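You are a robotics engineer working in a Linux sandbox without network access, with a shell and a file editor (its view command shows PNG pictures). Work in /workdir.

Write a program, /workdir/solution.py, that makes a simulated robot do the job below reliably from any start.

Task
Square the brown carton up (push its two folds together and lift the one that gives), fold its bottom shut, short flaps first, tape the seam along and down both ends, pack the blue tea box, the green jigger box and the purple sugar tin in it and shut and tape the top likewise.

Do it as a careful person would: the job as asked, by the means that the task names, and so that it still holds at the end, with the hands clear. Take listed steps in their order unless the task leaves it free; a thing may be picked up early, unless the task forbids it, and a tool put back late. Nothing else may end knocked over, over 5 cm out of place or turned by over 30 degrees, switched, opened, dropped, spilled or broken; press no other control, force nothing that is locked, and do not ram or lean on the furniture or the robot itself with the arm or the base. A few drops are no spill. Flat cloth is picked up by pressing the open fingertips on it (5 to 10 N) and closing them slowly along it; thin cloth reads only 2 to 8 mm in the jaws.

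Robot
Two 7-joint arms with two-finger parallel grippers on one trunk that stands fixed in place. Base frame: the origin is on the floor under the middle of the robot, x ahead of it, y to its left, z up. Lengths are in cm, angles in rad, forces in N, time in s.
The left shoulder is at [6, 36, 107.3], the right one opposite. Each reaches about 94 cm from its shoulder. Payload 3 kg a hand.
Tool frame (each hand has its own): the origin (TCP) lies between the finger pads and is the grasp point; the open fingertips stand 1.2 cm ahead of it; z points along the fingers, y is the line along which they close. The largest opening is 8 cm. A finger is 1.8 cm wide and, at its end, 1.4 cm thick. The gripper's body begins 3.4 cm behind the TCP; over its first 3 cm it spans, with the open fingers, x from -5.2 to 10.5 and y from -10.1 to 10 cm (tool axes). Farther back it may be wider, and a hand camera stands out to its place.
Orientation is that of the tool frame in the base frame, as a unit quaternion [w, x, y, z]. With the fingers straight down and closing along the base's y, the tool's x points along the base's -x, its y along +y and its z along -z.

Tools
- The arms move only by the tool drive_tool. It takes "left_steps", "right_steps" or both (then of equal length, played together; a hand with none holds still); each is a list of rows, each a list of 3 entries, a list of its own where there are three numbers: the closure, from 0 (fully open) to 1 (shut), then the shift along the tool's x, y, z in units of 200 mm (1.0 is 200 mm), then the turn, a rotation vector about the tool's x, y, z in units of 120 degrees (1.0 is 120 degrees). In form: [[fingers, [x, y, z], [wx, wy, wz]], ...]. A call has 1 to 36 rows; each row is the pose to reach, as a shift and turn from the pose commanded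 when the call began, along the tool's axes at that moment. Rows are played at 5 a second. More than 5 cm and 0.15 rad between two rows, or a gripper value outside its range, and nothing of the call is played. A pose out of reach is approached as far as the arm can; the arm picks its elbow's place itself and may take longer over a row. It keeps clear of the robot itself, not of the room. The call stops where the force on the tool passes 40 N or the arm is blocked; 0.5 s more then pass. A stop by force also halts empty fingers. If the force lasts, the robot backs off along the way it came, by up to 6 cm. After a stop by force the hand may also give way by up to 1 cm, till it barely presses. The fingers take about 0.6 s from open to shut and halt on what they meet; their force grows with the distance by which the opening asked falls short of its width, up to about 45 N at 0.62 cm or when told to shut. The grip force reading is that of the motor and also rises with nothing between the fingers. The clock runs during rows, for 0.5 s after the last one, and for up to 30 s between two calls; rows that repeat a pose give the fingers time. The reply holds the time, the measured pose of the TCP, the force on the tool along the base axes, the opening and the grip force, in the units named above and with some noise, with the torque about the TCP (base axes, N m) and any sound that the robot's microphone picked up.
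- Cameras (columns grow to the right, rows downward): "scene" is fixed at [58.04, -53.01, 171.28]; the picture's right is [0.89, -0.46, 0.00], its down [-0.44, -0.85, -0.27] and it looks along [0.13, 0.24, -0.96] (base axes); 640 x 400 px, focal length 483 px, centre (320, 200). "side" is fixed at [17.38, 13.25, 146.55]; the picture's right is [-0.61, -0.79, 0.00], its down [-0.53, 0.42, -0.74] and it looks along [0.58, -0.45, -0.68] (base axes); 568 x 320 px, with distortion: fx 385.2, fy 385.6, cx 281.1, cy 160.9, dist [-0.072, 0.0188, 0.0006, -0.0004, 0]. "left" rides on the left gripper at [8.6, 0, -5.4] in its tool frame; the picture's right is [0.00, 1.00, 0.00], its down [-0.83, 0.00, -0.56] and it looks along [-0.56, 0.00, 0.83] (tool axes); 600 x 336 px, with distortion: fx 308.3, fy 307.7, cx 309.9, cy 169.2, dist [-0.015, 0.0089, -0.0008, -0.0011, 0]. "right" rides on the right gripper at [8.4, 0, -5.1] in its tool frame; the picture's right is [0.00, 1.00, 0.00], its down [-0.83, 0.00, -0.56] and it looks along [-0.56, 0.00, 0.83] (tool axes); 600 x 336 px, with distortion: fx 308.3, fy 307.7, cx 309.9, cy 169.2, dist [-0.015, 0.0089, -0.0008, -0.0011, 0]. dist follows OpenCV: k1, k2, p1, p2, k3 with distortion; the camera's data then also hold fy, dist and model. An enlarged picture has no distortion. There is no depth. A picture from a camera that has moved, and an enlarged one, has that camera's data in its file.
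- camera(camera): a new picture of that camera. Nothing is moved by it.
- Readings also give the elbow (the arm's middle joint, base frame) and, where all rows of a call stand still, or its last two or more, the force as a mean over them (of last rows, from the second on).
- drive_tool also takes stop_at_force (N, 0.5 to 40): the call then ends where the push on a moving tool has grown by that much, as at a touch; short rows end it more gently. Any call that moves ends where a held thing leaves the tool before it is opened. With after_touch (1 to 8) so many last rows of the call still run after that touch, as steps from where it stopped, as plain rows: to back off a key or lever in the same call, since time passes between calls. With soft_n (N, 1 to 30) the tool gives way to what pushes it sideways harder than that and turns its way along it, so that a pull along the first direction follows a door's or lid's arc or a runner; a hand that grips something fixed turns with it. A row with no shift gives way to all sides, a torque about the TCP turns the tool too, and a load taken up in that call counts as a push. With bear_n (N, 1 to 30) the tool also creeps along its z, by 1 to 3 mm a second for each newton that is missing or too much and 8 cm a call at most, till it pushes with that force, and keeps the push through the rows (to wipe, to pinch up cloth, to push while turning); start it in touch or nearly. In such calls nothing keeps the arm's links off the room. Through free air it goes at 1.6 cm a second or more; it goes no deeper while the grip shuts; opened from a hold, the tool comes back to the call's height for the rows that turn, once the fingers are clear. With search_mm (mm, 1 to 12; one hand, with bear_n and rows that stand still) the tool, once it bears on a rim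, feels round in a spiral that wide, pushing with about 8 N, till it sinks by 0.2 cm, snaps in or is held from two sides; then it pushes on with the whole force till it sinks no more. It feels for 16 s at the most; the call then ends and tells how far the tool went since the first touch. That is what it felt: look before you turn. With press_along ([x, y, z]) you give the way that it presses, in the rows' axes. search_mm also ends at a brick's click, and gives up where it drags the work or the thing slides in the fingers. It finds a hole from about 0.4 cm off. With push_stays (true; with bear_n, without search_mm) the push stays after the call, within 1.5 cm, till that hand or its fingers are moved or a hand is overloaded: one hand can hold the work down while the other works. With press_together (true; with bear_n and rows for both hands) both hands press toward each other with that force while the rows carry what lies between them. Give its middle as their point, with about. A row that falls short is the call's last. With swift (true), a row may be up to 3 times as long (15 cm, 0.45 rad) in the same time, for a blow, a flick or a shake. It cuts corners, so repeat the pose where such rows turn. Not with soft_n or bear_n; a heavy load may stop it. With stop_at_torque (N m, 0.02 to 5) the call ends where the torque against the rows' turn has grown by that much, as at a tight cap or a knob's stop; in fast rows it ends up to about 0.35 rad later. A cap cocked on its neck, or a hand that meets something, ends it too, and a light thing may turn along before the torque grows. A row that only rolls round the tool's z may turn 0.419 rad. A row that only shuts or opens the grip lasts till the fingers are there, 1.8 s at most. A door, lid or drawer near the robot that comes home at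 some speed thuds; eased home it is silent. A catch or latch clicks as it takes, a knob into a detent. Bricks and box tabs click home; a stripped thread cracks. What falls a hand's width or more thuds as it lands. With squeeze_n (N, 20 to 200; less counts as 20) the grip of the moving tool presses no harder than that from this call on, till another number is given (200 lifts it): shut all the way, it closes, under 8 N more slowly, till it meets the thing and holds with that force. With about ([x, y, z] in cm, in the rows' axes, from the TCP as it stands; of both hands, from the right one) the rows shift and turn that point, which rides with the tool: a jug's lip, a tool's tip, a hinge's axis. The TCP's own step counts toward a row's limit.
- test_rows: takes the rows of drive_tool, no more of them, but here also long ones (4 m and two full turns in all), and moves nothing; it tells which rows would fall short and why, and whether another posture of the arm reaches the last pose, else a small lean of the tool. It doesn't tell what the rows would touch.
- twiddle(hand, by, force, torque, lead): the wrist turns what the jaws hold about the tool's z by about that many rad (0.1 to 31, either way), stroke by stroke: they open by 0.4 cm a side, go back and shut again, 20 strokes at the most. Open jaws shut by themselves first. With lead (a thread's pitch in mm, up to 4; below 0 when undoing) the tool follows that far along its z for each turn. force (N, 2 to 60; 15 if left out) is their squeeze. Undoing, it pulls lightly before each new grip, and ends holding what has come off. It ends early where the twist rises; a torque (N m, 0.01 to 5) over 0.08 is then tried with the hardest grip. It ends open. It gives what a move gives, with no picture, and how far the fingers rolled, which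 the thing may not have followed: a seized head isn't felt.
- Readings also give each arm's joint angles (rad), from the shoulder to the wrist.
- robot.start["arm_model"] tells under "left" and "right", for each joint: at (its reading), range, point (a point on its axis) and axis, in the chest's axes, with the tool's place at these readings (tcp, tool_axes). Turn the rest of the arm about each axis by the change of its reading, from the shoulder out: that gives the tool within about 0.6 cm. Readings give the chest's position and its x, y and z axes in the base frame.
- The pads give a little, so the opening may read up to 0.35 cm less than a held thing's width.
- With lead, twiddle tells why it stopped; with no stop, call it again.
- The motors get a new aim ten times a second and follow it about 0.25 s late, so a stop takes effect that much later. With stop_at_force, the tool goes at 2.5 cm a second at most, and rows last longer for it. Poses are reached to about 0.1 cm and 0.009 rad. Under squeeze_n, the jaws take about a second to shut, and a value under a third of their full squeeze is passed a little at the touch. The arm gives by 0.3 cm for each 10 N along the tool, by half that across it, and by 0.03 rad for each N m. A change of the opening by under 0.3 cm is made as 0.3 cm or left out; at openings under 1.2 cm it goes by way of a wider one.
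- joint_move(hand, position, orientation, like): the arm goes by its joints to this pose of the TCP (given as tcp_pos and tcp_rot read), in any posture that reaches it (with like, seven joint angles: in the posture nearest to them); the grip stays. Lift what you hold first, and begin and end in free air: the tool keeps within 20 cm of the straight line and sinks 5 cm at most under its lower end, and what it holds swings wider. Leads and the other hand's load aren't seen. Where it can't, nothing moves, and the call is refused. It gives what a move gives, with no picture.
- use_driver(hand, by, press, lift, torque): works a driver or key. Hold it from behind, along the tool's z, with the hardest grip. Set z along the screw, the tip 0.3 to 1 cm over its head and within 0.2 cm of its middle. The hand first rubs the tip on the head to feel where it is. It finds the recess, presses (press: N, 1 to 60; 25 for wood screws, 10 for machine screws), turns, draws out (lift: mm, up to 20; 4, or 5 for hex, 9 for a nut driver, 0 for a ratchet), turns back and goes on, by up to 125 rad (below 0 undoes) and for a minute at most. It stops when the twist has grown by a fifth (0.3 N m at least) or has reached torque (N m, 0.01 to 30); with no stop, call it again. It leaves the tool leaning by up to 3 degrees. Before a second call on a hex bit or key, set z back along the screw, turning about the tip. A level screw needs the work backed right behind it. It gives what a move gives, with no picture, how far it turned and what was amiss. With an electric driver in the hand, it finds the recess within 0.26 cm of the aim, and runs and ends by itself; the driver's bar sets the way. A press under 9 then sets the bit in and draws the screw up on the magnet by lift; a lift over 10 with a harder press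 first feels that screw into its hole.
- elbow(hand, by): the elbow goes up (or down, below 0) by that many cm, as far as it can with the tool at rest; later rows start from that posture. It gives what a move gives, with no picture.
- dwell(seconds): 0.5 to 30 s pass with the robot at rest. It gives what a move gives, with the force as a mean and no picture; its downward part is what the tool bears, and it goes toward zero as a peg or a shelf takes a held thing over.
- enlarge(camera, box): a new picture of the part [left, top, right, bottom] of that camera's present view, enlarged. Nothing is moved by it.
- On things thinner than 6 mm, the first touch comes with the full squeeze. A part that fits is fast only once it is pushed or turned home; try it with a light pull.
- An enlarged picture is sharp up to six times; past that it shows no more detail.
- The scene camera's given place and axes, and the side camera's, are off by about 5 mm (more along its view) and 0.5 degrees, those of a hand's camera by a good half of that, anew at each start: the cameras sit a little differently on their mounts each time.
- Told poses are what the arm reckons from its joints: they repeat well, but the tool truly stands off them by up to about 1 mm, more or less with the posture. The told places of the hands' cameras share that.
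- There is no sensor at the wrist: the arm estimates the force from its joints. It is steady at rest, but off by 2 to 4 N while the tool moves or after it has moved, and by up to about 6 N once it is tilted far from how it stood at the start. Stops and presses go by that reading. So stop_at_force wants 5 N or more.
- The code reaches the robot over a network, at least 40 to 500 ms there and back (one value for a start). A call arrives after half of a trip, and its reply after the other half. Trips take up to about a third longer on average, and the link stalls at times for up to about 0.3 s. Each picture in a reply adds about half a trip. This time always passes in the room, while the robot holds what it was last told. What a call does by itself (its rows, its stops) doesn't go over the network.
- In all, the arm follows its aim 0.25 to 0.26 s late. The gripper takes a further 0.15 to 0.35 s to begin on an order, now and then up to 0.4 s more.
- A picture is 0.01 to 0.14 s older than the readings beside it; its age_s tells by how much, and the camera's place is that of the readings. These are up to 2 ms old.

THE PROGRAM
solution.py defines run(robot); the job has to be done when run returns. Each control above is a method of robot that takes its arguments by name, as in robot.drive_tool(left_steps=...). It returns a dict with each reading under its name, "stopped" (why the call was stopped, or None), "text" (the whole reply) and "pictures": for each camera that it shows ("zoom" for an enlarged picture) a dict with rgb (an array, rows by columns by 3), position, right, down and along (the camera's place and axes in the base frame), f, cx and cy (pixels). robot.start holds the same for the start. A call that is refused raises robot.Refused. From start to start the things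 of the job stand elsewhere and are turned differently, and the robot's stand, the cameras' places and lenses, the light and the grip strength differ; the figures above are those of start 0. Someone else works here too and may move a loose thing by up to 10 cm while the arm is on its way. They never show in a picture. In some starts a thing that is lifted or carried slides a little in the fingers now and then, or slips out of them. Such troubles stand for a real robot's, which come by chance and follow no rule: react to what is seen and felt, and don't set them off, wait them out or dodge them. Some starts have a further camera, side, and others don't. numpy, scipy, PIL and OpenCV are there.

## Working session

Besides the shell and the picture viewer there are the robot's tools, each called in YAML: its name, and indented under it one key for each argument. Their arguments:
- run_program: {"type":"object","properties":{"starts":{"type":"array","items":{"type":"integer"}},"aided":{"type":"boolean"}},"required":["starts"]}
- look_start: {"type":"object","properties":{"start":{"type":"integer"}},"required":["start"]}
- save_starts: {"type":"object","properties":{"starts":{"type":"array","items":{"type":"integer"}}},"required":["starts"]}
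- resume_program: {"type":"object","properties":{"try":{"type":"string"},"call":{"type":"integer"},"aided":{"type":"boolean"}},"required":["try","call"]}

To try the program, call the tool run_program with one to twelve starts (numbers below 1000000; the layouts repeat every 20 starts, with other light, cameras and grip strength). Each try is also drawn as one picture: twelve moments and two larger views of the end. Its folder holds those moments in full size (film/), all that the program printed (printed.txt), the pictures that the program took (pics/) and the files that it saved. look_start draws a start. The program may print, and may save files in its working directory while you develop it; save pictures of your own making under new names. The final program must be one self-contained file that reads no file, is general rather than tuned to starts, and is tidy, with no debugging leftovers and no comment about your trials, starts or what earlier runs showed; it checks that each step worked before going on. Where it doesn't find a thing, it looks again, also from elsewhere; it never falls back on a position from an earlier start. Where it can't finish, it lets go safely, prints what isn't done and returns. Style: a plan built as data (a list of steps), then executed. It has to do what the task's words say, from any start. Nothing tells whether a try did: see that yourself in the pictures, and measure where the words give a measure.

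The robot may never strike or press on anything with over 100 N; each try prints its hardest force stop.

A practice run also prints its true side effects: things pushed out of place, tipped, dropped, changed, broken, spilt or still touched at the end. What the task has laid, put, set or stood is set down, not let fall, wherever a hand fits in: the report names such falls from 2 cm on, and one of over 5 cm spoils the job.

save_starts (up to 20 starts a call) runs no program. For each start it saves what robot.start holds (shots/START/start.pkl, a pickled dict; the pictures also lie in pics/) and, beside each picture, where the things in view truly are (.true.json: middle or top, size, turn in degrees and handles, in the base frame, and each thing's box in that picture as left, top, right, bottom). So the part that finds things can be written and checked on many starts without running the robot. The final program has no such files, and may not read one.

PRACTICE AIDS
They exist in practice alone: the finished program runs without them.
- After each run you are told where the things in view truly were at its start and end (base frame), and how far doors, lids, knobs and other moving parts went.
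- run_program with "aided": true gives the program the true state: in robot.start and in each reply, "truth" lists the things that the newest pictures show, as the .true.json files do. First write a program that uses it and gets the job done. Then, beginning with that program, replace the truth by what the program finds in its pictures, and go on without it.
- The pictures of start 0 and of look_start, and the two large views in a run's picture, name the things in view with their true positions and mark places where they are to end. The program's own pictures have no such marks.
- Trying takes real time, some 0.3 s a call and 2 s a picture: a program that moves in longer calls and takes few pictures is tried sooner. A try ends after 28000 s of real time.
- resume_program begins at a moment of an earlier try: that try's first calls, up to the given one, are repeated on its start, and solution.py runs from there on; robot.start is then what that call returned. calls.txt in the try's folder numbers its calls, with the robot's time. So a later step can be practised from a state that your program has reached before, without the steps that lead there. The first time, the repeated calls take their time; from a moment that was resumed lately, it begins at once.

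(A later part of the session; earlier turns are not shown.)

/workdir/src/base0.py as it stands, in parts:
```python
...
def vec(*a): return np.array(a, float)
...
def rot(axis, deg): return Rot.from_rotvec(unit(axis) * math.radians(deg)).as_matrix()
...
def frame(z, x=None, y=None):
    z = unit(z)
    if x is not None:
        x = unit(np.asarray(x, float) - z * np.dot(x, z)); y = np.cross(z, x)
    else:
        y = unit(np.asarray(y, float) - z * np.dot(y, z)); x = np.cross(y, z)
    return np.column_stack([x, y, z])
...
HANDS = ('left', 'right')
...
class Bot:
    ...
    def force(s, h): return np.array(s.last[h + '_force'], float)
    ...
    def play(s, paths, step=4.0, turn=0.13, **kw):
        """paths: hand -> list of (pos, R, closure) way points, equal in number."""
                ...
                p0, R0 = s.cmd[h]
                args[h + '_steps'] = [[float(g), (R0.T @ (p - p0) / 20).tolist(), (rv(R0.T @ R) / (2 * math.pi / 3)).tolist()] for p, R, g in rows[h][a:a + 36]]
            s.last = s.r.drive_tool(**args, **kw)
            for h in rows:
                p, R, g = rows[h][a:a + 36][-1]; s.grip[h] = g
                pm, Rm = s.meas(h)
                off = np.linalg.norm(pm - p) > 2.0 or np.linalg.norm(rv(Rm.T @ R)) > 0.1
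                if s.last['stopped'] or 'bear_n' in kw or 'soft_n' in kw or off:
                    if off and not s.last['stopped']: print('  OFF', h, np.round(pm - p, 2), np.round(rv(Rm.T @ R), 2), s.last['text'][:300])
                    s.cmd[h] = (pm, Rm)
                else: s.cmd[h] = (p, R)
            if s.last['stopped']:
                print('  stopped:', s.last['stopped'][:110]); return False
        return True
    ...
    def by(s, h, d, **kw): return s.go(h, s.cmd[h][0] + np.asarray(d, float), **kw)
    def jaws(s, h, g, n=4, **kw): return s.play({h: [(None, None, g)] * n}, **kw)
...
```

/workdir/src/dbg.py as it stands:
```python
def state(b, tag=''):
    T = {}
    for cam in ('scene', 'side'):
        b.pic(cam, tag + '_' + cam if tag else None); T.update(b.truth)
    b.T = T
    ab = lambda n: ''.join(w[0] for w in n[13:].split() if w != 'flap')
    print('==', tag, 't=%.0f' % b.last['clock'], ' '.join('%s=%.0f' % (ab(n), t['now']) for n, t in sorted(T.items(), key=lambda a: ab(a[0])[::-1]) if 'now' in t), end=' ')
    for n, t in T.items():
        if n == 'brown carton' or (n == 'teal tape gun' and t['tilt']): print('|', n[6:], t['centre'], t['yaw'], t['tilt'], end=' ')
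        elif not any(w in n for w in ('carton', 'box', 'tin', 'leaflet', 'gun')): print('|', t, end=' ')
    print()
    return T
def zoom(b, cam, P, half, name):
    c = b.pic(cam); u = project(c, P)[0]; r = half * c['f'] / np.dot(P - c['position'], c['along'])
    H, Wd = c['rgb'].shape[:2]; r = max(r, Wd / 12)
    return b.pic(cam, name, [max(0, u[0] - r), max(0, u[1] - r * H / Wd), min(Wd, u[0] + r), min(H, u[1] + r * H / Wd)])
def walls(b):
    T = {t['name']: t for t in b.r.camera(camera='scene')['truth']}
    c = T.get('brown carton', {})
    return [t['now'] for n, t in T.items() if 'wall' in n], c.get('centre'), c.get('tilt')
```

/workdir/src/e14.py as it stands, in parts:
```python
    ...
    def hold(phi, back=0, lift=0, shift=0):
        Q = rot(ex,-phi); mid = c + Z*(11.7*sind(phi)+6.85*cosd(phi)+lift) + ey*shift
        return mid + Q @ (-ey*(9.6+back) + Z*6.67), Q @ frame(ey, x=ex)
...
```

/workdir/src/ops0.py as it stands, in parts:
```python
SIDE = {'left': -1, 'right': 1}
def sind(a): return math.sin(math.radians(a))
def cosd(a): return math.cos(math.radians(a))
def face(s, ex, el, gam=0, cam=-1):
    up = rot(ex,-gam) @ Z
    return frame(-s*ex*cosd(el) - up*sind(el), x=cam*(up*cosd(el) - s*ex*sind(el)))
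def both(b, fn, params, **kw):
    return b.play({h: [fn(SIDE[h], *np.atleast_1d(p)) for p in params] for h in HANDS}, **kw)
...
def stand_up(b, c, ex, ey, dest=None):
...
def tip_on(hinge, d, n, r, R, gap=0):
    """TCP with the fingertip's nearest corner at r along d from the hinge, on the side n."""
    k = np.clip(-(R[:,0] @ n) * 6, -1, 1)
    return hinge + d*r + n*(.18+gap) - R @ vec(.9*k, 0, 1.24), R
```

```bash
cd /workdir
cat >> src/dbg.py <<'EOF'
def flaps(b, tag='', end='bottom', cams=('scene','side')):
    T = {}
    for cam in cams: T.update({t['name']: t for t in b.r.camera(camera=cam)['truth']})
    c = T.get('brown carton', {})
    print(tag, ' '.join('%s=%.0f' % (n[13], t['now']) for n, t in sorted(T.items()) if end in n), c.get('centre'), c.get('yaw'), c.get('tilt'), 'lw', T.get('brown carton left wall',{}).get('now'), 'F', b.force('left'), b.force('right'))
    return T
EOF
cat > src/e18.py <<'EOF'
def run(robot):
    b = Bot(robot); b.grip = {'left': .35, 'right': .35}
    c = vec(68.05,-26,74); ex = rot(Z,-83.1) @ X; ey = np.cross(Z,ex)
    def fold(s, a, r, el, gap=0):
        d = -s*ex*sind(a) + Z*cosd(a); n = s*ex*cosd(a) + Z*sind(a)
        return tip_on(c + s*ex*9.67 + Z*16.3, d, n, r, face(s, ex, el, 0, 1), gap)
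    def path(a): return (a, np.interp(a,[0,30,60,90,125],[4,4,3,2.2,2.0]), np.interp(a,[0,90,125],[25,33,40]))
    both(b, fold, [(0,4,25,2), path(0)]); flaps(b,'free')
    a0 = 0
    for amax, wait in ((30,0),(60,0),(90,0),(110,0),(125,0),(125,15)):
        both(b, fold, [path(a) for a in range(a0, amax+1, 5)]); flaps(b, 'at %d' % amax)
        if wait: b.last = robot.dwell(seconds=wait); flaps(b, 'waited')
        a0 = int(amax*.4/5)*5
        both(b, fold, [path(a) for a in range(amax, a0-1, -10)] + [path(a0)]); flaps(b, '   rest')
    b.last = robot.dwell(seconds=10); flaps(b, 'waited')
    state(b,'a')
EOF
./mk e18
```

```text
(no output)
```

resume_program:
  try: "runs/030_start7"
  call: 10
  aided: true

```text
start 7: the program ran to its end; ended at 73 s after 47 calls; force stops 0; side effects: kit carton right is still touched; kit carton left top is still touched; kit carton right top is still touched; picture: runs/031_start7/film.png
truly, at the start (base frame, cm): brown carton middle [65.2, -26.4, 74.2], turned -83.0 degrees; blue tea box middle [75.6, -5.8, 76.1], turned 95.0 degrees; brown carton inside top [60.8, -27.0, 80.8], turned -83.0 degrees; green jigger box middle [76.8, 15.2, 76.1], turned 19.0 degrees; purple sugar tin middle [66.3, 5.7, 76.0], turned 93.0 degrees; brown carton left bottom flap middle [56.9, -24.5, 74.8], turned to 0.0 degrees (shut 90.0, open 0.0); brown carton front bottom flap middle [56.9, -27.5, 74.2], turned to 0.0 degrees (shut 90.0, open 0.0); brown carton back bottom flap middle [58.6, -40.4, 75.0], turned to 0.0 degrees (shut 90.0, open 0.0); brown carton left wall middle [64.8, -23.4, 74.8], turned to 2.0 degrees (shut 90.0, open 0.0); brown carton right bottom flap middle [59.4, -43.3, 74.4], turned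 to -0.0 degrees (shut 90.0, open 0.0); brown carton back wall middle [66.9, -39.3, 75.0], turned to 178.0 degrees (shut 90.0, open 0.0); brown carton right wall middle [67.3, -42.3, 74.4], turned to 2.0 degrees (shut 90.0, open 0.0); brown carton left top flap middle [72.8, -22.4, 74.8], turned to 0.0 degrees (shut 90.0, open 0.0); brown carton front top flap middle [73.5, -25.3, 74.2], turned to 0.0 degrees (shut 90.0, open 0.0); brown carton back top flap middle [75.2, -38.2, 75.0], turned to 0.0 degrees (shut 90.0, open 0.0)
truly, at the end (base frame, cm): brown carton middle [62.2, -29.5, 82.0], turned -61.0 degrees; blue tea box middle [75.6, -5.8, 76.1], turned 95.0 degrees; green jigger box middle [76.8, 15.2, 76.1], turned 19.0 degrees; purple sugar tin middle [66.3, 5.7, 76.0], turned 93.0 degrees; brown carton right top flap middle [70.8, -35.1, 87.8], turned to 0.5 degrees (shut 90.0, open 0.0); brown carton left top flap middle [62.1, -19.6, 94.7], turned to 4.9 degrees (shut 90.0, open 0.0); brown carton right wall middle [63.8, -37.5, 84.6], turned to 120.7 degrees (shut 90.0, open 0.0); brown carton back top flap middle [64.0, -27.2, 97.5], turned to -0.2 degrees (shut 90.0, open 0.0); brown carton front top flap middle [69.5, -26.9, 85.3], turned to 0.0 degrees (shut 90.0, open 0.0); brown carton left wall middle [55.1, -21.7, 91.5], turned to 120.7 degrees (shut 90.0, open 0.0); brown carton right bottom flap middle [56.9, -40.0, 81.4], turned to -0.0 degrees (shut 90.0, open 0.0); brown carton back wall middle [56.8, -29.8, 94.1], turned to 59.3 degrees (shut 90.0, open 0.0); brown carton front bottom flap middle [54.9, -32.1, 78.7], turned to 1.5 degrees (shut 90.0, open 0.0); brown carton back bottom flap middle [49.5, -32.4, 90.8], turned to 0.0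 degrees (shut 90.0, open 0.0); brown carton left bottom flap middle [48.2, -24.2, 88.4], turned to 0.0 degrees (shut 90.0, open 0.0); teal tape gun middle [75.0, -65.1, 76.9], turned 10.0 degrees
truly, parts that move: brown carton left bottom flap turns from 90 (shut) to 0 (open) degrees: 0 at the start, 0 to 0 on the way, 0 at the end; brown carton front bottom flap turns from 90 (shut) to 0 (open) degrees: 0 at the start, 0 to 1.5 on the way, 1.5 at the end; brown carton back bottom flap turns from 90 (shut) to 0 (open) degrees: 0 at the start, 0 to 0 on the way, 0 at the end; brown carton left wall turns from 90 (shut) to 0 (open) degrees: 2 at the start, 2 to 120.7 on the way, 120.7 at the end; brown carton right bottom flap turns from 90 (shut) to 0 (open) degrees: -0 at the start, -0 to -0 on the way, -0 at the end; brown carton back wall turns from 90 (shut) to 0 (open) degrees: 178 at the start, 59.3 to 178 on the way, 59.3 at the end; brown carton right wall turns from 90 (shut) to 0 (open) degrees: 2 at the start, 2 to 120.7 on the way, 120.7 at the end; brown carton left top flap turns from 90 (shut) to 0 (open) degrees: 0 at the start, 0 to 4.9 on the way, 4.9 at the end
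.21
left_gripper_force: 0.1
left_joint angles: [-0.229, 1.445, 1.196, 1.529, -1.035, 0.178, -3.437]
left_elbow: [38.58, 35.7, 108.28]
  OFF right [-0.28 -5.86 -2.72] [ 0.45 -0.02 -0.76] clock: 40.0
left_tcp_pos: [66.68, -16.54, 92.13]
left_tcp_rot: [0.33, 0.716, -0.49, 0.372]
left_force: [-0.9, 1.0, -2.7]
left_torque: [-0.18, 0.12, 0.06]
left_width: 5.21
left_gripper_force: 0.1
left_joint angles: [-0.229, 1.445, 1.196, 1.529, -1.035, 0.178, -3.437]
left_elbow: [38.58, 35.7, 108.28]
   rest b=0 f=1 l=0 r=-0 [61.5, -28.7, 82.4] -59.0 35 lw 117.3 F [-0.9  1.  -2.7] [ 1.7 -2.8 -4.1]
  OFF left [-0.25  1.04  1.62] [-0.08 -0.17  0.17] clock: 41.8
left_tcp_pos: [66.8, -16.72, 92.41]
left_tcp_rot: [0.33, 0.707, -0.503, 0.372]
left_force: [-1.1, 1.3, -3.2]
left_torque: [-0.25, 0.06, 0.13]
left_width: 5.21
left_gripper_force: 0.1
left_joint angles: [-0.232, 1.468, 1.223, 1.518, -1.026, 0.211, -3.491]
left_elbow: [38.7, 35.7, 107.8]
r
  OFF right [-0.3  -5.22  0.57] [ 0.38 -0.18 -0.79] clock: 41.8
left_tcp_pos: [66.8, -16.72, 92.41]
left_tcp_rot: [0.33, 0.707, -0.503, 0.372]
left_force: [-1.1, 1.3, -3.2]
left_torque: [-0.25, 0.06, 0.13]
left_width: 5.21
left_gripper_force: 0.1
left_joint angles: [-0.232, 1.468, 1.223, 1.518, -1.026, 0.211, -3.491]
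left_elbow: [38.7, 35.7, 107.8]
r
at 125 b=0 f=2 l=0 r=-0 [61.8, -29.0, 82.2] -60.0 34 lw 119.2 F [-1.1  1.3 -3.2] [ 2.1 -2.9 -3.1]
waited b=0 f=2 l=0 r=-0 [61.8, -29.0, 82.2] -60.0 34 lw 119.2 F [-1.3  1.1 -2.8] [ 1.8 -3.  -3.4]
  OFF left [-0.3   1.25 -1.73] [-0.08  0.04  0.14] clock: 60.1
left_tcp_pos: [66.8, -16.94, 92.24]
left_tcp_rot: [0.323, 0.704, -0.517, 0.364]
left_force: [-2.0, 2.3, -2.8]
left_torque: [-0.36, 0.0, 0.03]
left_width: 5.21
left_gripper_force: 0.1
left_joint angles: [-0.227, 1.47, 1.234, 1.504, -1.019, 0.25, -3.522]
left_elbow: [38.72, 35.48, 107.81]

  OFF right [-0.3  -5.5  -2.58] [ 0.44 -0.01 -0.74] clock: 60.1
left_tcp_pos: [66.8, -16.94, 92.24]
left_tcp_rot: [0.323, 0.704, -0.517, 0.364]
left_force: [-2.0, 2.3, -2.8]
left_torque: [-0.36, 0.0, 0.03]
left_width: 5.21
left_gripper_force: 0.1
left_joint angles: [-0.227, 1.47, 1.234, 1.504, -1.019, 0.25, -3.522]
left_elbow: [38.72, 35.48, 107.81]

   rest b=0 f=2 l=0 r=-0 [62.2, -29.5, 82.0] -61.0 33 lw 120.7 F [-2.   2.3 -2.8] [ 3.7 -5.  -3.8]
waited b=0 f=2 l=0 r=-0 [62.2, -29.5, 82.0] -61.0 33 lw 120.7 F [-2.   2.1 -3.5] [ 3.7 -4.6 -3.8]
== a t=72 bb=0 fb=2 lb=0 rb=-0 bt=-0 ft=0 lt=5 rt=0 bw=59 lw=121 rw=121 | carton [62.2, -29.5, 82.0] -61.0 33
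```

```bash
cd /workdir; grep -v '^left_\|^right_\|^r$\|^$' runs/031_start7/printed.txt | head -12; cat runs/031_start7/calls.txt | head -14
```

```text
  OFF left [-0.96  0.92 -4.64] [-0.47 -0.    0.74] clock: 22.2
  OFF right [-0.28 -4.51 -4.1 ] [ 0.5   0.   -0.79] clock: 22.2
free b=0 f=1 l=0 r=-0 [61.1, -26.6, 82.2] -64.0 35 lw 100.1 F [-2.8  1.5 -2.6] [ 1.5 -3.5 -4.1]
  OFF left [-1.19  3.29 -4.58] [-0.4  -0.05  0.66] clock: 24.0
  OFF right [-0.03 -6.79 -4.55] [ 0.49 -0.04 -0.8 ] clock: 24.0
at 30 b=0 f=1 l=0 r=-0 [61.0, -26.6, 82.5] -63.0 36 lw 100.8 F [-2.4  1.8 -2.2] [ 2.2 -3.7 -5.2]
  OFF left [-0.72  1.04 -3.47] [-0.36 -0.01  0.57] clock: 25.7
  OFF right [-0.33 -4.74 -3.81] [ 0.49 -0.   -0.79] clock: 25.7
   rest b=0 f=1 l=0 r=-0 [60.9, -26.8, 82.7] -62.0 37 lw 103.6 F [-3.2  2.3 -2.7] [ 1.  -3.8 -3.8]
  OFF left [-0.98  3.91 -2.4 ] [-0.29 -0.09  0.52] clock: 27.6
  OFF right [ 0.03 -7.31 -2.97] [ 0.46 -0.07 -0.8 ] clock: 27.6
at 60 b=0 f=1 l=0 r=-0 [60.9, -26.6, 82.8] -61.0 38 lw 104.0 F [-2.5  3.  -2.2] [ 1.5 -2.6 -3.4]
1 4.4 s drive_tool
2 6.0 s drive_tool
3 8.1 s drive_tool
4 9.3 s drive_tool
5 10.2 s drive_tool
6 10.5 s camera
7 13.4 s drive_tool
8 13.6 s camera
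9 16.3 s drive_tool
10 16.5 s camera
11 22.2 s drive_tool
12 22.4 s camera
13 22.9 s camera
14 24.0 s drive_tool
```

View /workdir/runs/031_start7/film.png

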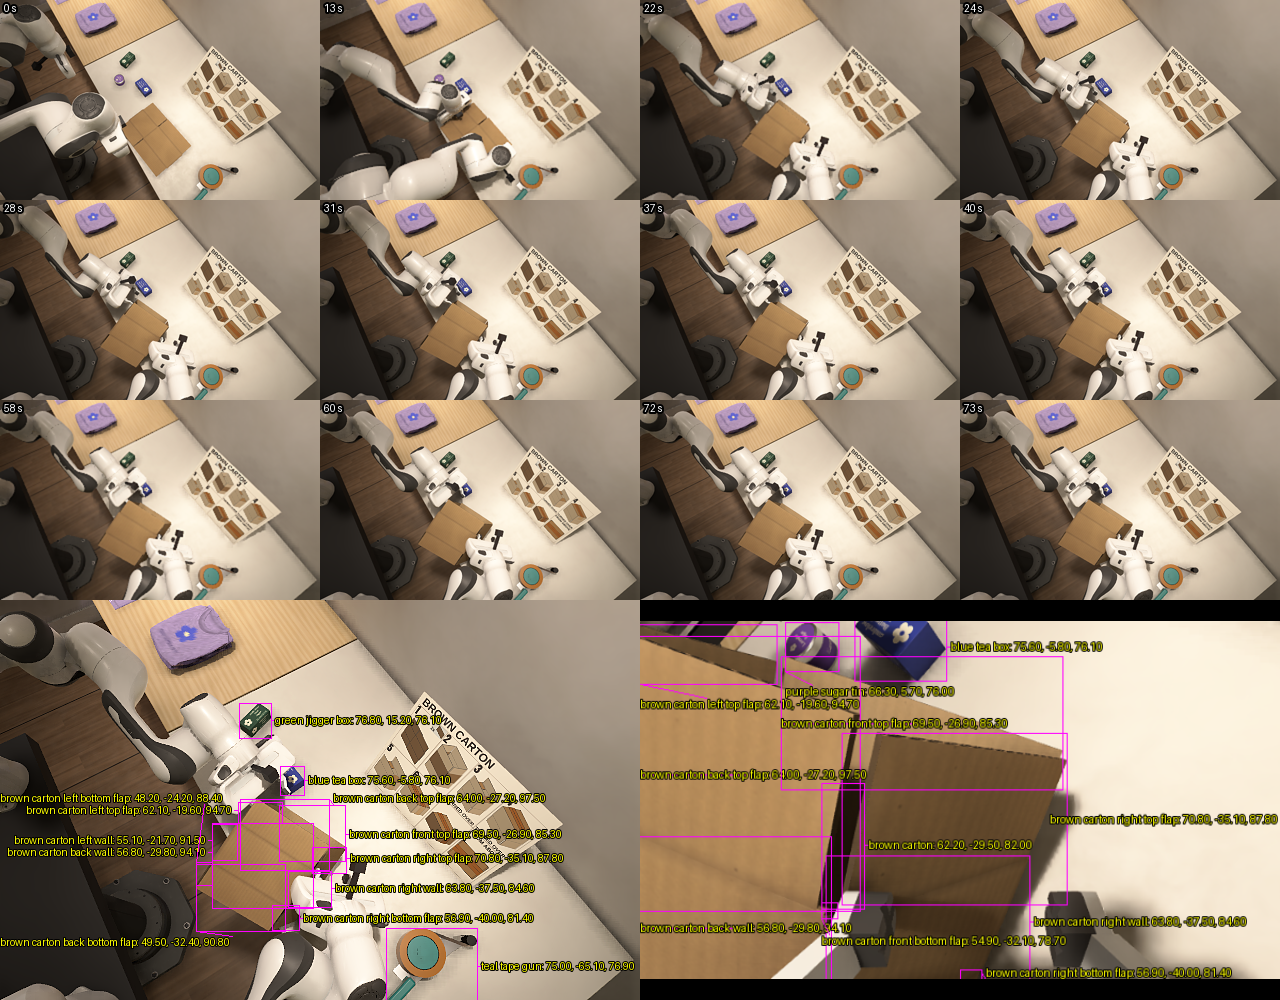

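```bash
cd /workdir; tail -3 runs/030_start7/calls.txt; sed -i "s/, s.last\['text'\]\[:300\])/, s.last[h+'_joint angles'])/" src/base0.py; ./mk e18
```

```text
35 62.9 s drive_tool
36 63.1 s camera
37 63.5 s camera
```

resume_program:
  try: "runs/030_start7"
  call: 37
  aided: true

```text
start 7: the program ran to its end; ended at 139 s after 47 calls; force stops 0; side effects: none; picture: runs/032_start7/film.png
truly, at the start (base frame, cm): brown carton middle [65.2, -26.4, 74.2], turned -83.0 degrees; blue tea box middle [75.6, -5.8, 76.1], turned 95.0 degrees; brown carton inside top [60.8, -27.0, 80.8], turned -83.0 degrees; green jigger box middle [76.8, 15.2, 76.1], turned 19.0 degrees; purple sugar tin middle [66.3, 5.7, 76.0], turned 93.0 degrees; brown carton left bottom flap middle [56.9, -24.5, 74.8], turned to 0.0 degrees (shut 90.0, open 0.0); brown carton front bottom flap middle [56.9, -27.5, 74.2], turned to 0.0 degrees (shut 90.0, open 0.0); brown carton back bottom flap middle [58.6, -40.4, 75.0], turned to 0.0 degrees (shut 90.0, open 0.0); brown carton left wall middle [64.8, -23.4, 74.8], turned to 2.0 degrees (shut 90.0, open 0.0); brown carton right bottom flap middle [59.4, -43.3, 74.4], turned to -0.0 degrees (shut 90.0, open 0.0); brown carton back wall middle [66.9, -39.3, 75.0], turned to 178.0 degrees (shut 90.0, open 0.0); brown carton right wall middle [67.3, -42.3, 74.4], turned to 2.0 degrees (shut 90.0, open 0.0); brown carton left top flap middle [72.8, -22.4, 74.8], turned to 0.0 degrees (shut 90.0, open 0.0); brown carton front top flap middle [73.5, -25.3, 74.2], turned to 0.0 degrees (shut 90.0, open 0.0); brown carton back top flap middle [75.2, -38.2, 75.0], turned to 0.0 degrees (shut 90.0, open 0.0)
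truly, at the end (base frame, cm): brown carton middle [61.4, -27.1, 85.6], turned -82.0 degrees; blue tea box middle [75.6, -5.8, 76.1], turned 95.0 degrees; brown carton inside top [68.0, -26.1, 90.1], turned -82.0 degrees; green jigger box middle [76.8, 15.2, 76.1], turned 19.0 degrees; purple sugar tin middle [66.3, 5.7, 76.0], turned 93.0 degrees; brown carton right bottom flap middle [69.1, -32.7, 91.4], turned to 71.2 degrees (shut 90.0, open 0.0); brown carton left bottom flap middle [67.0, -19.8, 91.4], turned to 70.5 degrees (shut 90.0, open 0.0); brown carton left wall middle [66.6, -16.7, 85.6], turned to 88.5 degrees (shut 90.0, open 0.0); brown carton right wall middle [69.5, -35.8, 85.6], turned to 88.5 degrees (shut 90.0, open 0.0); brown carton front bottom flap middle [61.4, -27.1, 94.0], turned to 0.0 degrees (shut 90.0, open 0.0); brown carton back bottom flap middle [74.7, -25.4, 94.0], turned to 0.0 degrees (shut 90.0, open 0.0); brown carton back wall middle [74.7, -25.4, 85.6], turned to 91.5 degrees (shut 90.0, open 0.0); brown carton left top flap middle [66.6, -16.7, 77.7], turned to 0.0 degrees (shut 90.0, open 0.0); brown carton right top flap middle [69.5, -35.8, 77.7], turned to -0.0 degrees (shut 90.0, open 0.0); brown carton front top flap middle [61.5, -27.1, 77.3], turned to 1.0 degrees (shut 90.0, open 0.0); brown carton back top flap middle [74.7, -25.4, 77.3], turned to 0.5 degrees (shut 90.0, open 0.0)
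truly, parts that move: brown carton left bottom flap turns from 90 (shut) to 0 (open) degrees: 0 at the start, 0 to 117.9 on the way, 70.5 at the end; brown carton front bottom flap turns from 90 (shut) to 0 (open) degrees: 0 at the start, 0 to 0 on the way, 0 at the end; brown carton back bottom flap turns from 90 (shut) to 0 (open) degrees: 0 at the start, 0 to 0 on the way, 0 at the end; brown carton left wall turns from 90 (shut) to 0 (open) degrees: 2 at the start, 2 to 90.7 on the way, 88.5 at the end; brown carton right bottom flap turns from 90 (shut) to 0 (open) degrees: -0 at the start, -0 to 118.9 on the way, 71.2 at the end; brown carton back wall turns from 90 (shut) to 0 (open) degrees: 178 at the start, 89.3 to 178 on the way, 91.5 at the end; brown carton right wall turns from 90 (shut) to 0 (open) degrees: 2 at the start, 2 to 90.7 on the way, 88.5 at the end; brown carton left top flap turns from 90 (shut) to 0 (open) degrees: 0 at the start, 0 to 0 on the way, 0 at the end
free b=0 f=0 l=0 r=0 [61.4, -26.8, 85.6] -83.0 90 lw 90.2 F [-2.4 -0.2 -2.1] [ 1.  -1.3 -3.8]
at 30 b=0 f=0 l=27 r=26 [61.5, -26.8, 85.7] -83.0 90 lw 90.1 F [-1.6  5.6 -2.1] [ 3.5 -8.2 -4.4]
   rest b=0 f=0 l=11 r=10 [61.4, -26.8, 85.6] -83.0 90 lw 89.9 F [-0.8  0.8 -2. ] [ 0.7 -0.7 -3.1]
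at 60 b=0 f=0 l=50 r=55 [61.5, -26.9, 85.6] -83.0 90 lw 90.0 F [-0.3  2.3  5.7] [-1.9 -1.3  5.5]
   rest b=0 f=0 l=24 r=27 [61.4, -27.0, 85.6] -82.0 90 lw 89.3 F [-2.6 -0.4 -1.7] [ 2.2 -0.6 -2.7]
at 90 b=0 f=0 l=80 r=82 [61.5, -27.0, 85.6] -82.0 90 lw 89.1 F [-1.8  2.3  6.2] [ 1.1 -2.1  2.2]
   rest b=0 f=0 l=41 r=42 [61.5, -27.0, 85.6] -82.0 90 lw 88.9 F [-2.4 -0.7 -1.2] [ 1.3 -1.8 -3.9]
at 110 b=0 f=0 l=99 r=104 [61.4, -26.9, 85.6] -82.0 90 lw 88.8 F [-0.7 -1.4  6.5] [1.3 0.1 3.6]
   rest b=0 f=0 l=52 r=55 [61.4, -27.0, 85.6] -82.0 90 lw 88.8 F [-2.   0.3 -2.1] [ 0.9 -2.  -4.4]
at 125 b=0 f=0 l=114 r=117 [61.4, -27.0, 85.6] -82.0 90 lw 88.6 F [-1.3 -2.3  5. ] [1.2 1.6 3.4]
   rest b=0 f=0 l=61 r=63 [61.4, -27.1, 85.6] -82.0 90 lw 88.5 F [-1.9  0.8 -2.4] [ 1.1 -1.7 -4.3]
at 125 b=0 f=0 l=117 r=119 [61.4, -27.1, 85.6] -82.0 90 lw 88.5 F [-1.6 -2.7  6. ] [2.1 1.2 2.4]
waited b=0 f=0 l=118 r=119 [61.4, -27.1, 85.6] -82.0 90 lw 88.5 F [-1.5 -3.   6.1] [2.6 1.3 2.5]
   rest b=0 f=0 l=70 r=71 [61.4, -27.1, 85.6] -82.0 90 lw 88.5 F [-1.3  1.1 -0.8] [ 2.9 -2.6 -4.9]
waited b=0 f=0 l=70 r=71 [61.4, -27.1, 85.6] -82.0 90 lw 88.5 F [-1.2  0.9 -1.1] [ 3.1 -2.7 -4.8]
== a t=137 bb=0 fb=0 lb=70 rb=71 bt=0 ft=1 lt=0 rt=-0 bw=92 lw=88 rw=88 | carton [61.4, -27.1, 85.6] -82.0 90
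```

```bash
cd /workdir; tail -1 runs/032_start7/calls.txt
cat > src/e19.py <<'EOF'
def run(robot):
    b = Bot(robot); b.grip = {'left': .35, 'right': .35}
    c = vec(68.05,-26.25,74); ex = rot(Z,-82.3) @ X; ey = np.cross(Z,ex)
    b.play({h: [(b.cmd[h][0]+SIDE[h]*ex*8+Z*3,), (b.cmd[h][0]+SIDE[h]*ex*(12 if h=='left' else 8)+Z*14,)] for h in HANDS})
    b.by('left', Y*10)
    def pinch(c, yaw, up=0):
        ex = rot(Z,yaw) @ X; ey = np.cross(Z,ex)
        return c - ey*6.67 + Z*(21.8+up), frame(-Z, x=-ex)
    b.play({'right': [pinch(c,-82.3,8)+(.6,), pinch(c,-82.3)]}); b.jaws('right', 1, 5, squeeze_n=20)
    c2 = vec(66,-25,74); yaw = -20
    b.play({'right': [pinch(c+(c2-c)*k, -82.3+(yaw+82.3)*k, .1) for k in np.linspace(0,1,12)]}); b.jaws('right', .6, 4); flaps(b,'turned')
    c = c2; ex = rot(Z,yaw) @ X; ey = np.cross(Z,ex); a_ = -ey
    b.by('right', Z*6); b.by('right', -ey*8); b.grip = {'left': .1, 'right': .1}
    def fold(s, a, r, el, gap=0):
        d = -s*a_*sind(a) + Z*cosd(a); n = s*a_*cosd(a) + Z*sind(a)
        return tip_on(c + s*a_*6.67 + Z*16.7, d, n, r, face(s, a_, el, 0, 1), gap)
    def path(a): return (a, np.interp(a,[0,60,90],[5,4.5,4]), np.interp(a,[0,90],[20,30]))
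    both(b, fold, [(0,8,40,8), (0,5,20,2), path(0)]); flaps(b,'free')
    a0 = 0
    for amax in (20,40,60,90,97):
        both(b, fold, [path(a) for a in np.linspace(a0, amax, 7)]); flaps(b, 'at %d' % amax); a0 = amax
    state(b,'a'); b.last = robot.dwell(seconds=10)
    both(b, fold, [path(a) for a in np.linspace(90, 30, 7)] + [(0,8,40,6)]); flaps(b, 'rest'); state(b,'b')
EOF
./mk e19
```

```text
84 138.8 s camera
```

resume_program:
  try: "runs/032_start7"
  call: 84
  aided: true

```text
start 7: the program ran to its end; ended at 189 s after 36 calls; force stops 5, the hardest at 58 N; side effects: kit carton back bottom is still touched; kit carton front bottom is still touched; picture: runs/033_start7/film.png
truly, at the start (base frame, cm): brown carton middle [65.2, -26.4, 74.2], turned -83.0 degrees; blue tea box middle [75.6, -5.8, 76.1], turned 95.0 degrees; brown carton inside top [60.8, -27.0, 80.8], turned -83.0 degrees; green jigger box middle [76.8, 15.2, 76.1], turned 19.0 degrees; purple sugar tin middle [66.3, 5.7, 76.0], turned 93.0 degrees; brown carton left bottom flap middle [56.9, -24.5, 74.8], turned to 0.0 degrees (shut 90.0, open 0.0); brown carton front bottom flap middle [56.9, -27.5, 74.2], turned to 0.0 degrees (shut 90.0, open 0.0); brown carton back bottom flap middle [58.6, -40.4, 75.0], turned to 0.0 degrees (shut 90.0, open 0.0); brown carton left wall middle [64.8, -23.4, 74.8], turned to 2.0 degrees (shut 90.0, open 0.0); brown carton right bottom flap middle [59.4, -43.3, 74.4], turned to -0.0 degrees (shut 90.0, open 0.0); brown carton back wall middle [66.9, -39.3, 75.0], turned to 178.0 degrees (shut 90.0, open 0.0); brown carton right wall middle [67.3, -42.3, 74.4], turned to 2.0 degrees (shut 90.0, open 0.0);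 brown carton left top flap middle [72.8, -22.4, 74.8], turned to 0.0 degrees (shut 90.0, open 0.0); brown carton front top flap middle [73.5, -25.3, 74.2], turned to 0.0 degrees (shut 90.0, open 0.0); brown carton back top flap middle [75.2, -38.2, 75.0], turned to 0.0 degrees (shut 90.0, open 0.0)
truly, at the end (base frame, cm): brown carton middle [64.1, -30.9, 85.6], turned -20.0 degrees; blue tea box middle [75.6, -5.8, 76.1], turned 95.0 degrees; brown carton inside top [66.4, -24.7, 90.1], turned -20.0 degrees; green jigger box middle [76.8, 15.2, 76.1], turned 19.0 degrees; purple sugar tin middle [66.3, 5.7, 76.0], turned 93.0 degrees; brown carton back bottom flap middle [68.6, -18.8, 94.0], turned to 8.1 degrees (shut 90.0, open 0.0); brown carton front bottom flap middle [64.2, -30.5, 94.0], turned to 7.5 degrees (shut 90.0, open 0.0); brown carton back wall middle [68.7, -18.4, 85.6], turned to 90.4 degrees (shut 90.0, open 0.0); brown carton right bottom flap middle [72.5, -26.9, 91.4], turned to 71.1 degrees (shut 90.0, open 0.0); brown carton left bottom flap middle [60.2, -22.4, 91.4], turned to 70.5 degrees (shut 90.0, open 0.0); brown carton right wall middle [75.5, -28.0, 85.6], turned to 89.6 degrees (shut 90.0, open 0.0); brown carton left wall middle [57.3, -21.3, 85.6], turned to 89.6 degrees (shut 90.0, open 0.0); brown carton front top flap middle [64.1, -30.9, 77.3], turned to 1.3 degrees (shut 90.0, open 0.0); brown carton back top flap middle [68.7, -18.5, 77.3], turned to 1.4 degrees (shut 90.0, open 0.0); brown carton right top flap middle [75.5, -28.0, 77.7], turned to -0.0 degrees (shut 90.0, open 0.0); brown carton left top flap middle [57.3, -21.3, 77.7], turned to 0.0 degrees (shut 90.0, open 0.0)
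truly, parts that move: brown carton left bottom flap turns from 90 (shut) to 0 (open) degrees: 0 at the start, 0 to 117.9 on the way, 70.5 at the end; brown carton front bottom flap turns from 90 (shut) to 0 (open) degrees: 0 at the start, -0.6 to 9.8 on the way, 7.5 at the end; brown carton back bottom flap turns from 90 (shut) to 0 (open) degrees: 0 at the start, 0 to 9.8 on the way, 8.1 at the end; brown carton left wall turns from 90 (shut) to 0 (open) degrees: 2 at the start, 2 to 90.2 on the way, 89.6 at the end; brown carton right bottom flap turns from 90 (shut) to 0 (open) degrees: -0 at the start, -0 to 118.9 on the way, 71.1 at the end; brown carton back wall turns from 90 (shut) to 0 (open) degrees: 178 at the start, 89.8 to 178 on the way, 90.4 at the end; brown carton right wall turns from 90 (shut) to 0 (open) degrees: 2 at the start, 2 to 90.2 on the way, 89.6 at the end; brown carton left top flap turns from 90 (shut) to 0 (open) degrees: 0 at the start, 0 to 0 on the way, 0 at the end
turned b=0 f=-1 l=70 r=71 [63.4, -31.4, 85.6] -20.0 90 lw 86.9 F [-1.3 -0.6 -1.7] [ 0.2  0.6 -2.7]
free b=0 f=-0 l=70 r=71 [63.5, -31.2, 85.6] -20.0 90 lw 86.9 F [-1.4  0.7 -0.6] [ 0.9 -2.8 -2.4]
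at 20 b=10 f=10 l=71 r=71 [63.7, -31.2, 85.6] -20.0 90 lw 89.9 F [ 3.5 13.3  1.6] [ -4.2 -17.9  -2.4]
  stopped: stopped in row 7 (right hand): the force on the tool passed its limit at 41 N (the readings are from after the
at 40 b=9 f=9 l=71 r=71 [63.7, -31.1, 85.6] -20.0 90 lw 90.0 F [ 0.5  4.3 -0.1] [-0.8 -6.7 -3. ]
  stopped: stopped in row 3 (right hand): the force on the tool passed its limit at 51 N (the readings are from after the
at 60 b=9 f=9 l=71 r=71 [63.8, -31.1, 85.7] -20.0 90 lw 89.9 F [ 1.4  2.7 -0.7] [-0.2 -5.8 -2.2]
  stopped: stopped in row 3 (right hand): the force on the tool passed its limit at 48 N (the readings are from after the
at 90 b=9 f=9 l=71 r=71 [64.1, -30.9, 85.6] -20.0 90 lw 89.9 F [-1.1  0.2 -0.2] [-0.5 -7.3 -3.2]
  stopped: stopped in row 3 (right hand): the force on the tool passed its limit at 48 N (the readings are from after the
at 97 b=9 f=8 l=70 r=71 [64.1, -30.9, 85.6] -20.0 90 lw 89.9 F [0.3 4.8 0.7] [-1.1 -5.7 -1.4]
== a t=174 bb=9 fb=8 lb=70 rb=71 bt=2 ft=2 lt=0 rt=-0 bw=90 lw=90 rw=90 | carton [64.1, -30.9, 85.6] -20.0 90 
  stopped: stopped in row 3 (left hand): the force on the tool passed its limit at 58 N (the readings are from after the 
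rest b=8 f=8 l=70 r=71 [64.1, -30.9, 85.6] -20.0 90 lw 89.6 F [-0.1  3.7 -0.2] [-0.2 -6.7 -1.7]
== b t=187 bb=8 fb=8 lb=70 rb=71 bt=1 ft=1 lt=0 rt=-0 bw=90 lw=90 rw=90 | carton [64.1, -30.9, 85.6] -20.0 90
```

```bash
cd /workdir
cat > src/e20.py <<'EOF'
def run(robot):
    b = Bot(robot); b.grip = {'left': .35, 'right': .35}
    c = vec(68.05,-26.25,74); ex = rot(Z,-82.3) @ X; ey = np.cross(Z,ex)
    def fold(s, a, r, el, gap=0):
        d = -s*ex*sind(a) + Z*cosd(a); n = s*ex*cosd(a) + Z*sind(a)
        return tip_on(c + s*ex*9.67 + Z*16.3, d, n, r, face(s, ex, el, 0, 1), gap)
    def path(a): return (a, np.interp(a,[0,30,60,90,125,140],[4,4,3,2.0,1.7,1.9]), np.interp(a,[0,90,125,150],[25,35,45,50]))
    a0 = 50
    for amax, wait in ((135,30),(150,30),(150,60)):
        both(b, fold, [path(a) for a in range(a0, amax+1, 5)]); flaps(b, 'at %d' % amax)
        for k in range(wait//30): b.last = robot.dwell(seconds=30)
        flaps(b, 'waited'); state(b, 'w%d' % amax)
        both(b, fold, [path(a) for a in range(amax, a0-1, -10)] + [path(a0)]); flaps(b, '   rest')
EOF
./mk e20
```

```text
(no output)
```

resume_program:
  try: "runs/032_start7"
  call: 84
  aided: true

```text
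start 7: the program ran to its end; ended at 295 s after 34 calls; force stops 0; side effects: none; picture: runs/034_start7/film.png
truly, at the start (base frame, cm): brown carton middle [65.2, -26.4, 74.2], turned -83.0 degrees; blue tea box middle [75.6, -5.8, 76.1], turned 95.0 degrees; brown carton inside top [60.8, -27.0, 80.8], turned -83.0 degrees; green jigger box middle [76.8, 15.2, 76.1], turned 19.0 degrees; purple sugar tin middle [66.3, 5.7, 76.0], turned 93.0 degrees; brown carton left bottom flap middle [56.9, -24.5, 74.8], turned to 0.0 degrees (shut 90.0, open 0.0); brown carton front bottom flap middle [56.9, -27.5, 74.2], turned to 0.0 degrees (shut 90.0, open 0.0); brown carton back bottom flap middle [58.6, -40.4, 75.0], turned to 0.0 degrees (shut 90.0, open 0.0); brown carton left wall middle [64.8, -23.4, 74.8], turned to 2.0 degrees (shut 90.0, open 0.0); brown carton right bottom flap middle [59.4, -43.3, 74.4], turned to -0.0 degrees (shut 90.0, open 0.0); brown carton back wall middle [66.9, -39.3, 75.0], turned to 178.0 degrees (shut 90.0, open 0.0); brown carton right wall middle [67.3, -42.3, 74.4], turned to 2.0 degrees (shut 90.0, open 0.0); brown carton left top flap middle [72.8, -22.4, 74.8], turned to 0.0 degrees (shut 90.0, open 0.0); brown carton front top flap middle [73.5, -25.3, 74.2], turned to 0.0 degrees (shut 90.0, open 0.0); brown carton back top flap middle [75.2, -38.2, 75.0], turned to 0.0 degrees (shut 90.0, open 0.0)
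truly, at the end (base frame, cm): brown carton middle [61.4, -27.1, 85.6], turned -81.0 degrees; blue tea box middle [75.6, -5.8, 76.1], turned 95.0 degrees; brown carton inside top [68.0, -26.1, 90.1], turned -81.0 degrees; green jigger box middle [76.8, 15.2, 76.1], turned 19.0 degrees; purple sugar tin middle [66.3, 5.7, 76.0], turned 93.0 degrees; brown carton left bottom flap middle [67.0, -20.0, 90.7], turned to 83.7 degrees (shut 90.0, open 0.0); brown carton right bottom flap middle [69.0, -32.6, 90.7], turned to 84.1 degrees (shut 90.0, open 0.0); brown carton left wall middle [66.6, -16.7, 85.6], turned to 88.8 degrees (shut 90.0, open 0.0); brown carton right wall middle [69.5, -35.8, 85.6], turned to 88.8 degrees (shut 90.0, open 0.0); brown carton back bottom flap middle [74.6, -25.4, 94.0], turned to 0.0 degrees (shut 90.0, open 0.0); brown carton front bottom flap middle [61.4, -27.1, 94.0], turned to 0.0 degrees (shut 90.0, open 0.0); brown carton back wall middle [74.6, -25.4, 85.6], turned to 91.2 degrees (shut 90.0, open 0.0); brown carton left top flap middle [66.6, -16.7, 77.7], turned to 0.0 degrees (shut 90.0, open 0.0); brown carton right top flap middle [69.5, -35.8, 77.7], turned to -0.0 degrees (shut 90.0, open 0.0); brown carton back top flap middle [74.6, -25.4, 77.3], turned to 0.4 degrees (shut 90.0, open 0.0); brown carton front top flap middle [61.4, -27.1, 77.3], turned to 0.9 degrees (shut 90.0, open 0.0)
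truly, parts that move: brown carton left bottom flap turns from 90 (shut) to 0 (open) degrees: 0 at the start, 0 to 138.6 on the way, 83.7 at the end; brown carton front bottom flap turns from 90 (shut) to 0 (open) degrees: 0 at the start, 0 to 0 on the way, 0 at the end; brown carton back bottom flap turns from 90 (shut) to 0 (open) degrees: 0 at the start, 0 to 0 on the way, 0 at the end; brown carton left wall turns from 90 (shut) to 0 (open) degrees: 2 at the start, 2 to 88.8 on the way, 88.8 at the end; brown carton right bottom flap turns from 90 (shut) to 0 (open) degrees: -0 at the start, -0 to 139.2 on the way, 84.1 at the end; brown carton back wall turns from 90 (shut) to 0 (open) degrees: 178 at the start, 91.2 to 178 on the way, 91.2 at the end; brown carton right wall turns from 90 (shut) to 0 (open) degrees: 2 at the start, 2 to 88.8 on the way, 88.8 at the end; brown carton left top flap turns from 90 (shut) to 0 (open) degrees: 0 at the start, 0 to 0 on the way, 0 at the end
at 135 b=0 f=0 l=123 r=130 [61.4, -27.1, 85.6] -81.0 90 lw 88.5 F [-0.6 -3.6  4.4] [-0.3  3.6  4. ]
waited b=0 f=0 l=124 r=130 [61.4, -27.1, 85.6] -81.0 90 lw 88.6 F [-0.7 -3.7  4.3] [-0.8  2.6  3.1]
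== w135 t=175 bb=0 fb=0 lb=124 rb=130 bt=0 ft=1 lt=0 rt=-0 bw=91 lw=89 rw=89 | carton [61.4, -27.1, 85.6] -81.0 90 
   rest b=0 f=0 l=74 r=78 [61.4, -27.1, 85.6] -81.0 90 lw 88.6 F [-1.7 -0.3 -0.8] [ 1.1 -2.  -4.7]
at 150 b=0 f=0 l=138 r=139 [61.4, -27.1, 85.6] -81.0 90 lw 88.5 F [-0.2 -5.7  3.5] [1.7 4.3 2.8]
waited b=0 f=0 l=138 r=139 [61.4, -27.1, 85.6] -81.0 90 lw 88.6 F [-0.5 -5.4  3.5] [1.1 3.7 3.3]
== w150 t=217 bb=0 fb=0 lb=138 rb=139 bt=0 ft=1 lt=0 rt=-0 bw=91 lw=89 rw=89 | carton [61.4, -27.1, 85.6] -81.0 90 
   rest b=0 f=0 l=84 r=84 [61.4, -27.1, 85.6] -81.0 90 lw 88.8 F [-1.   0.3 -1.4] [ 2.1 -1.7 -4.8]
at 150 b=0 f=0 l=139 r=139 [61.4, -27.1, 85.6] -81.0 90 lw 88.8 F [ 0.  -6.   2.8] [0.1 6.4 4.8]
waited b=0 f=0 l=139 r=139 [61.4, -27.2, 85.6] -81.0 90 lw 88.8 F [ 0.2 -5.4  2.8] [0.1 6.8 4.2]
== w150 t=289 bb=0 fb=0 lb=139 rb=139 bt=0 ft=1 lt=0 rt=-0 bw=91 lw=89 rw=89 | carton [61.4, -27.2, 85.6] -81.0 90 
   rest b=0 f=0 l=84 r=84 [61.4, -27.1, 85.6] -81.0 90 lw 88.8 F [-1.3 -0.6 -1.2] [ 3.2 -2.2 -4.7]
```

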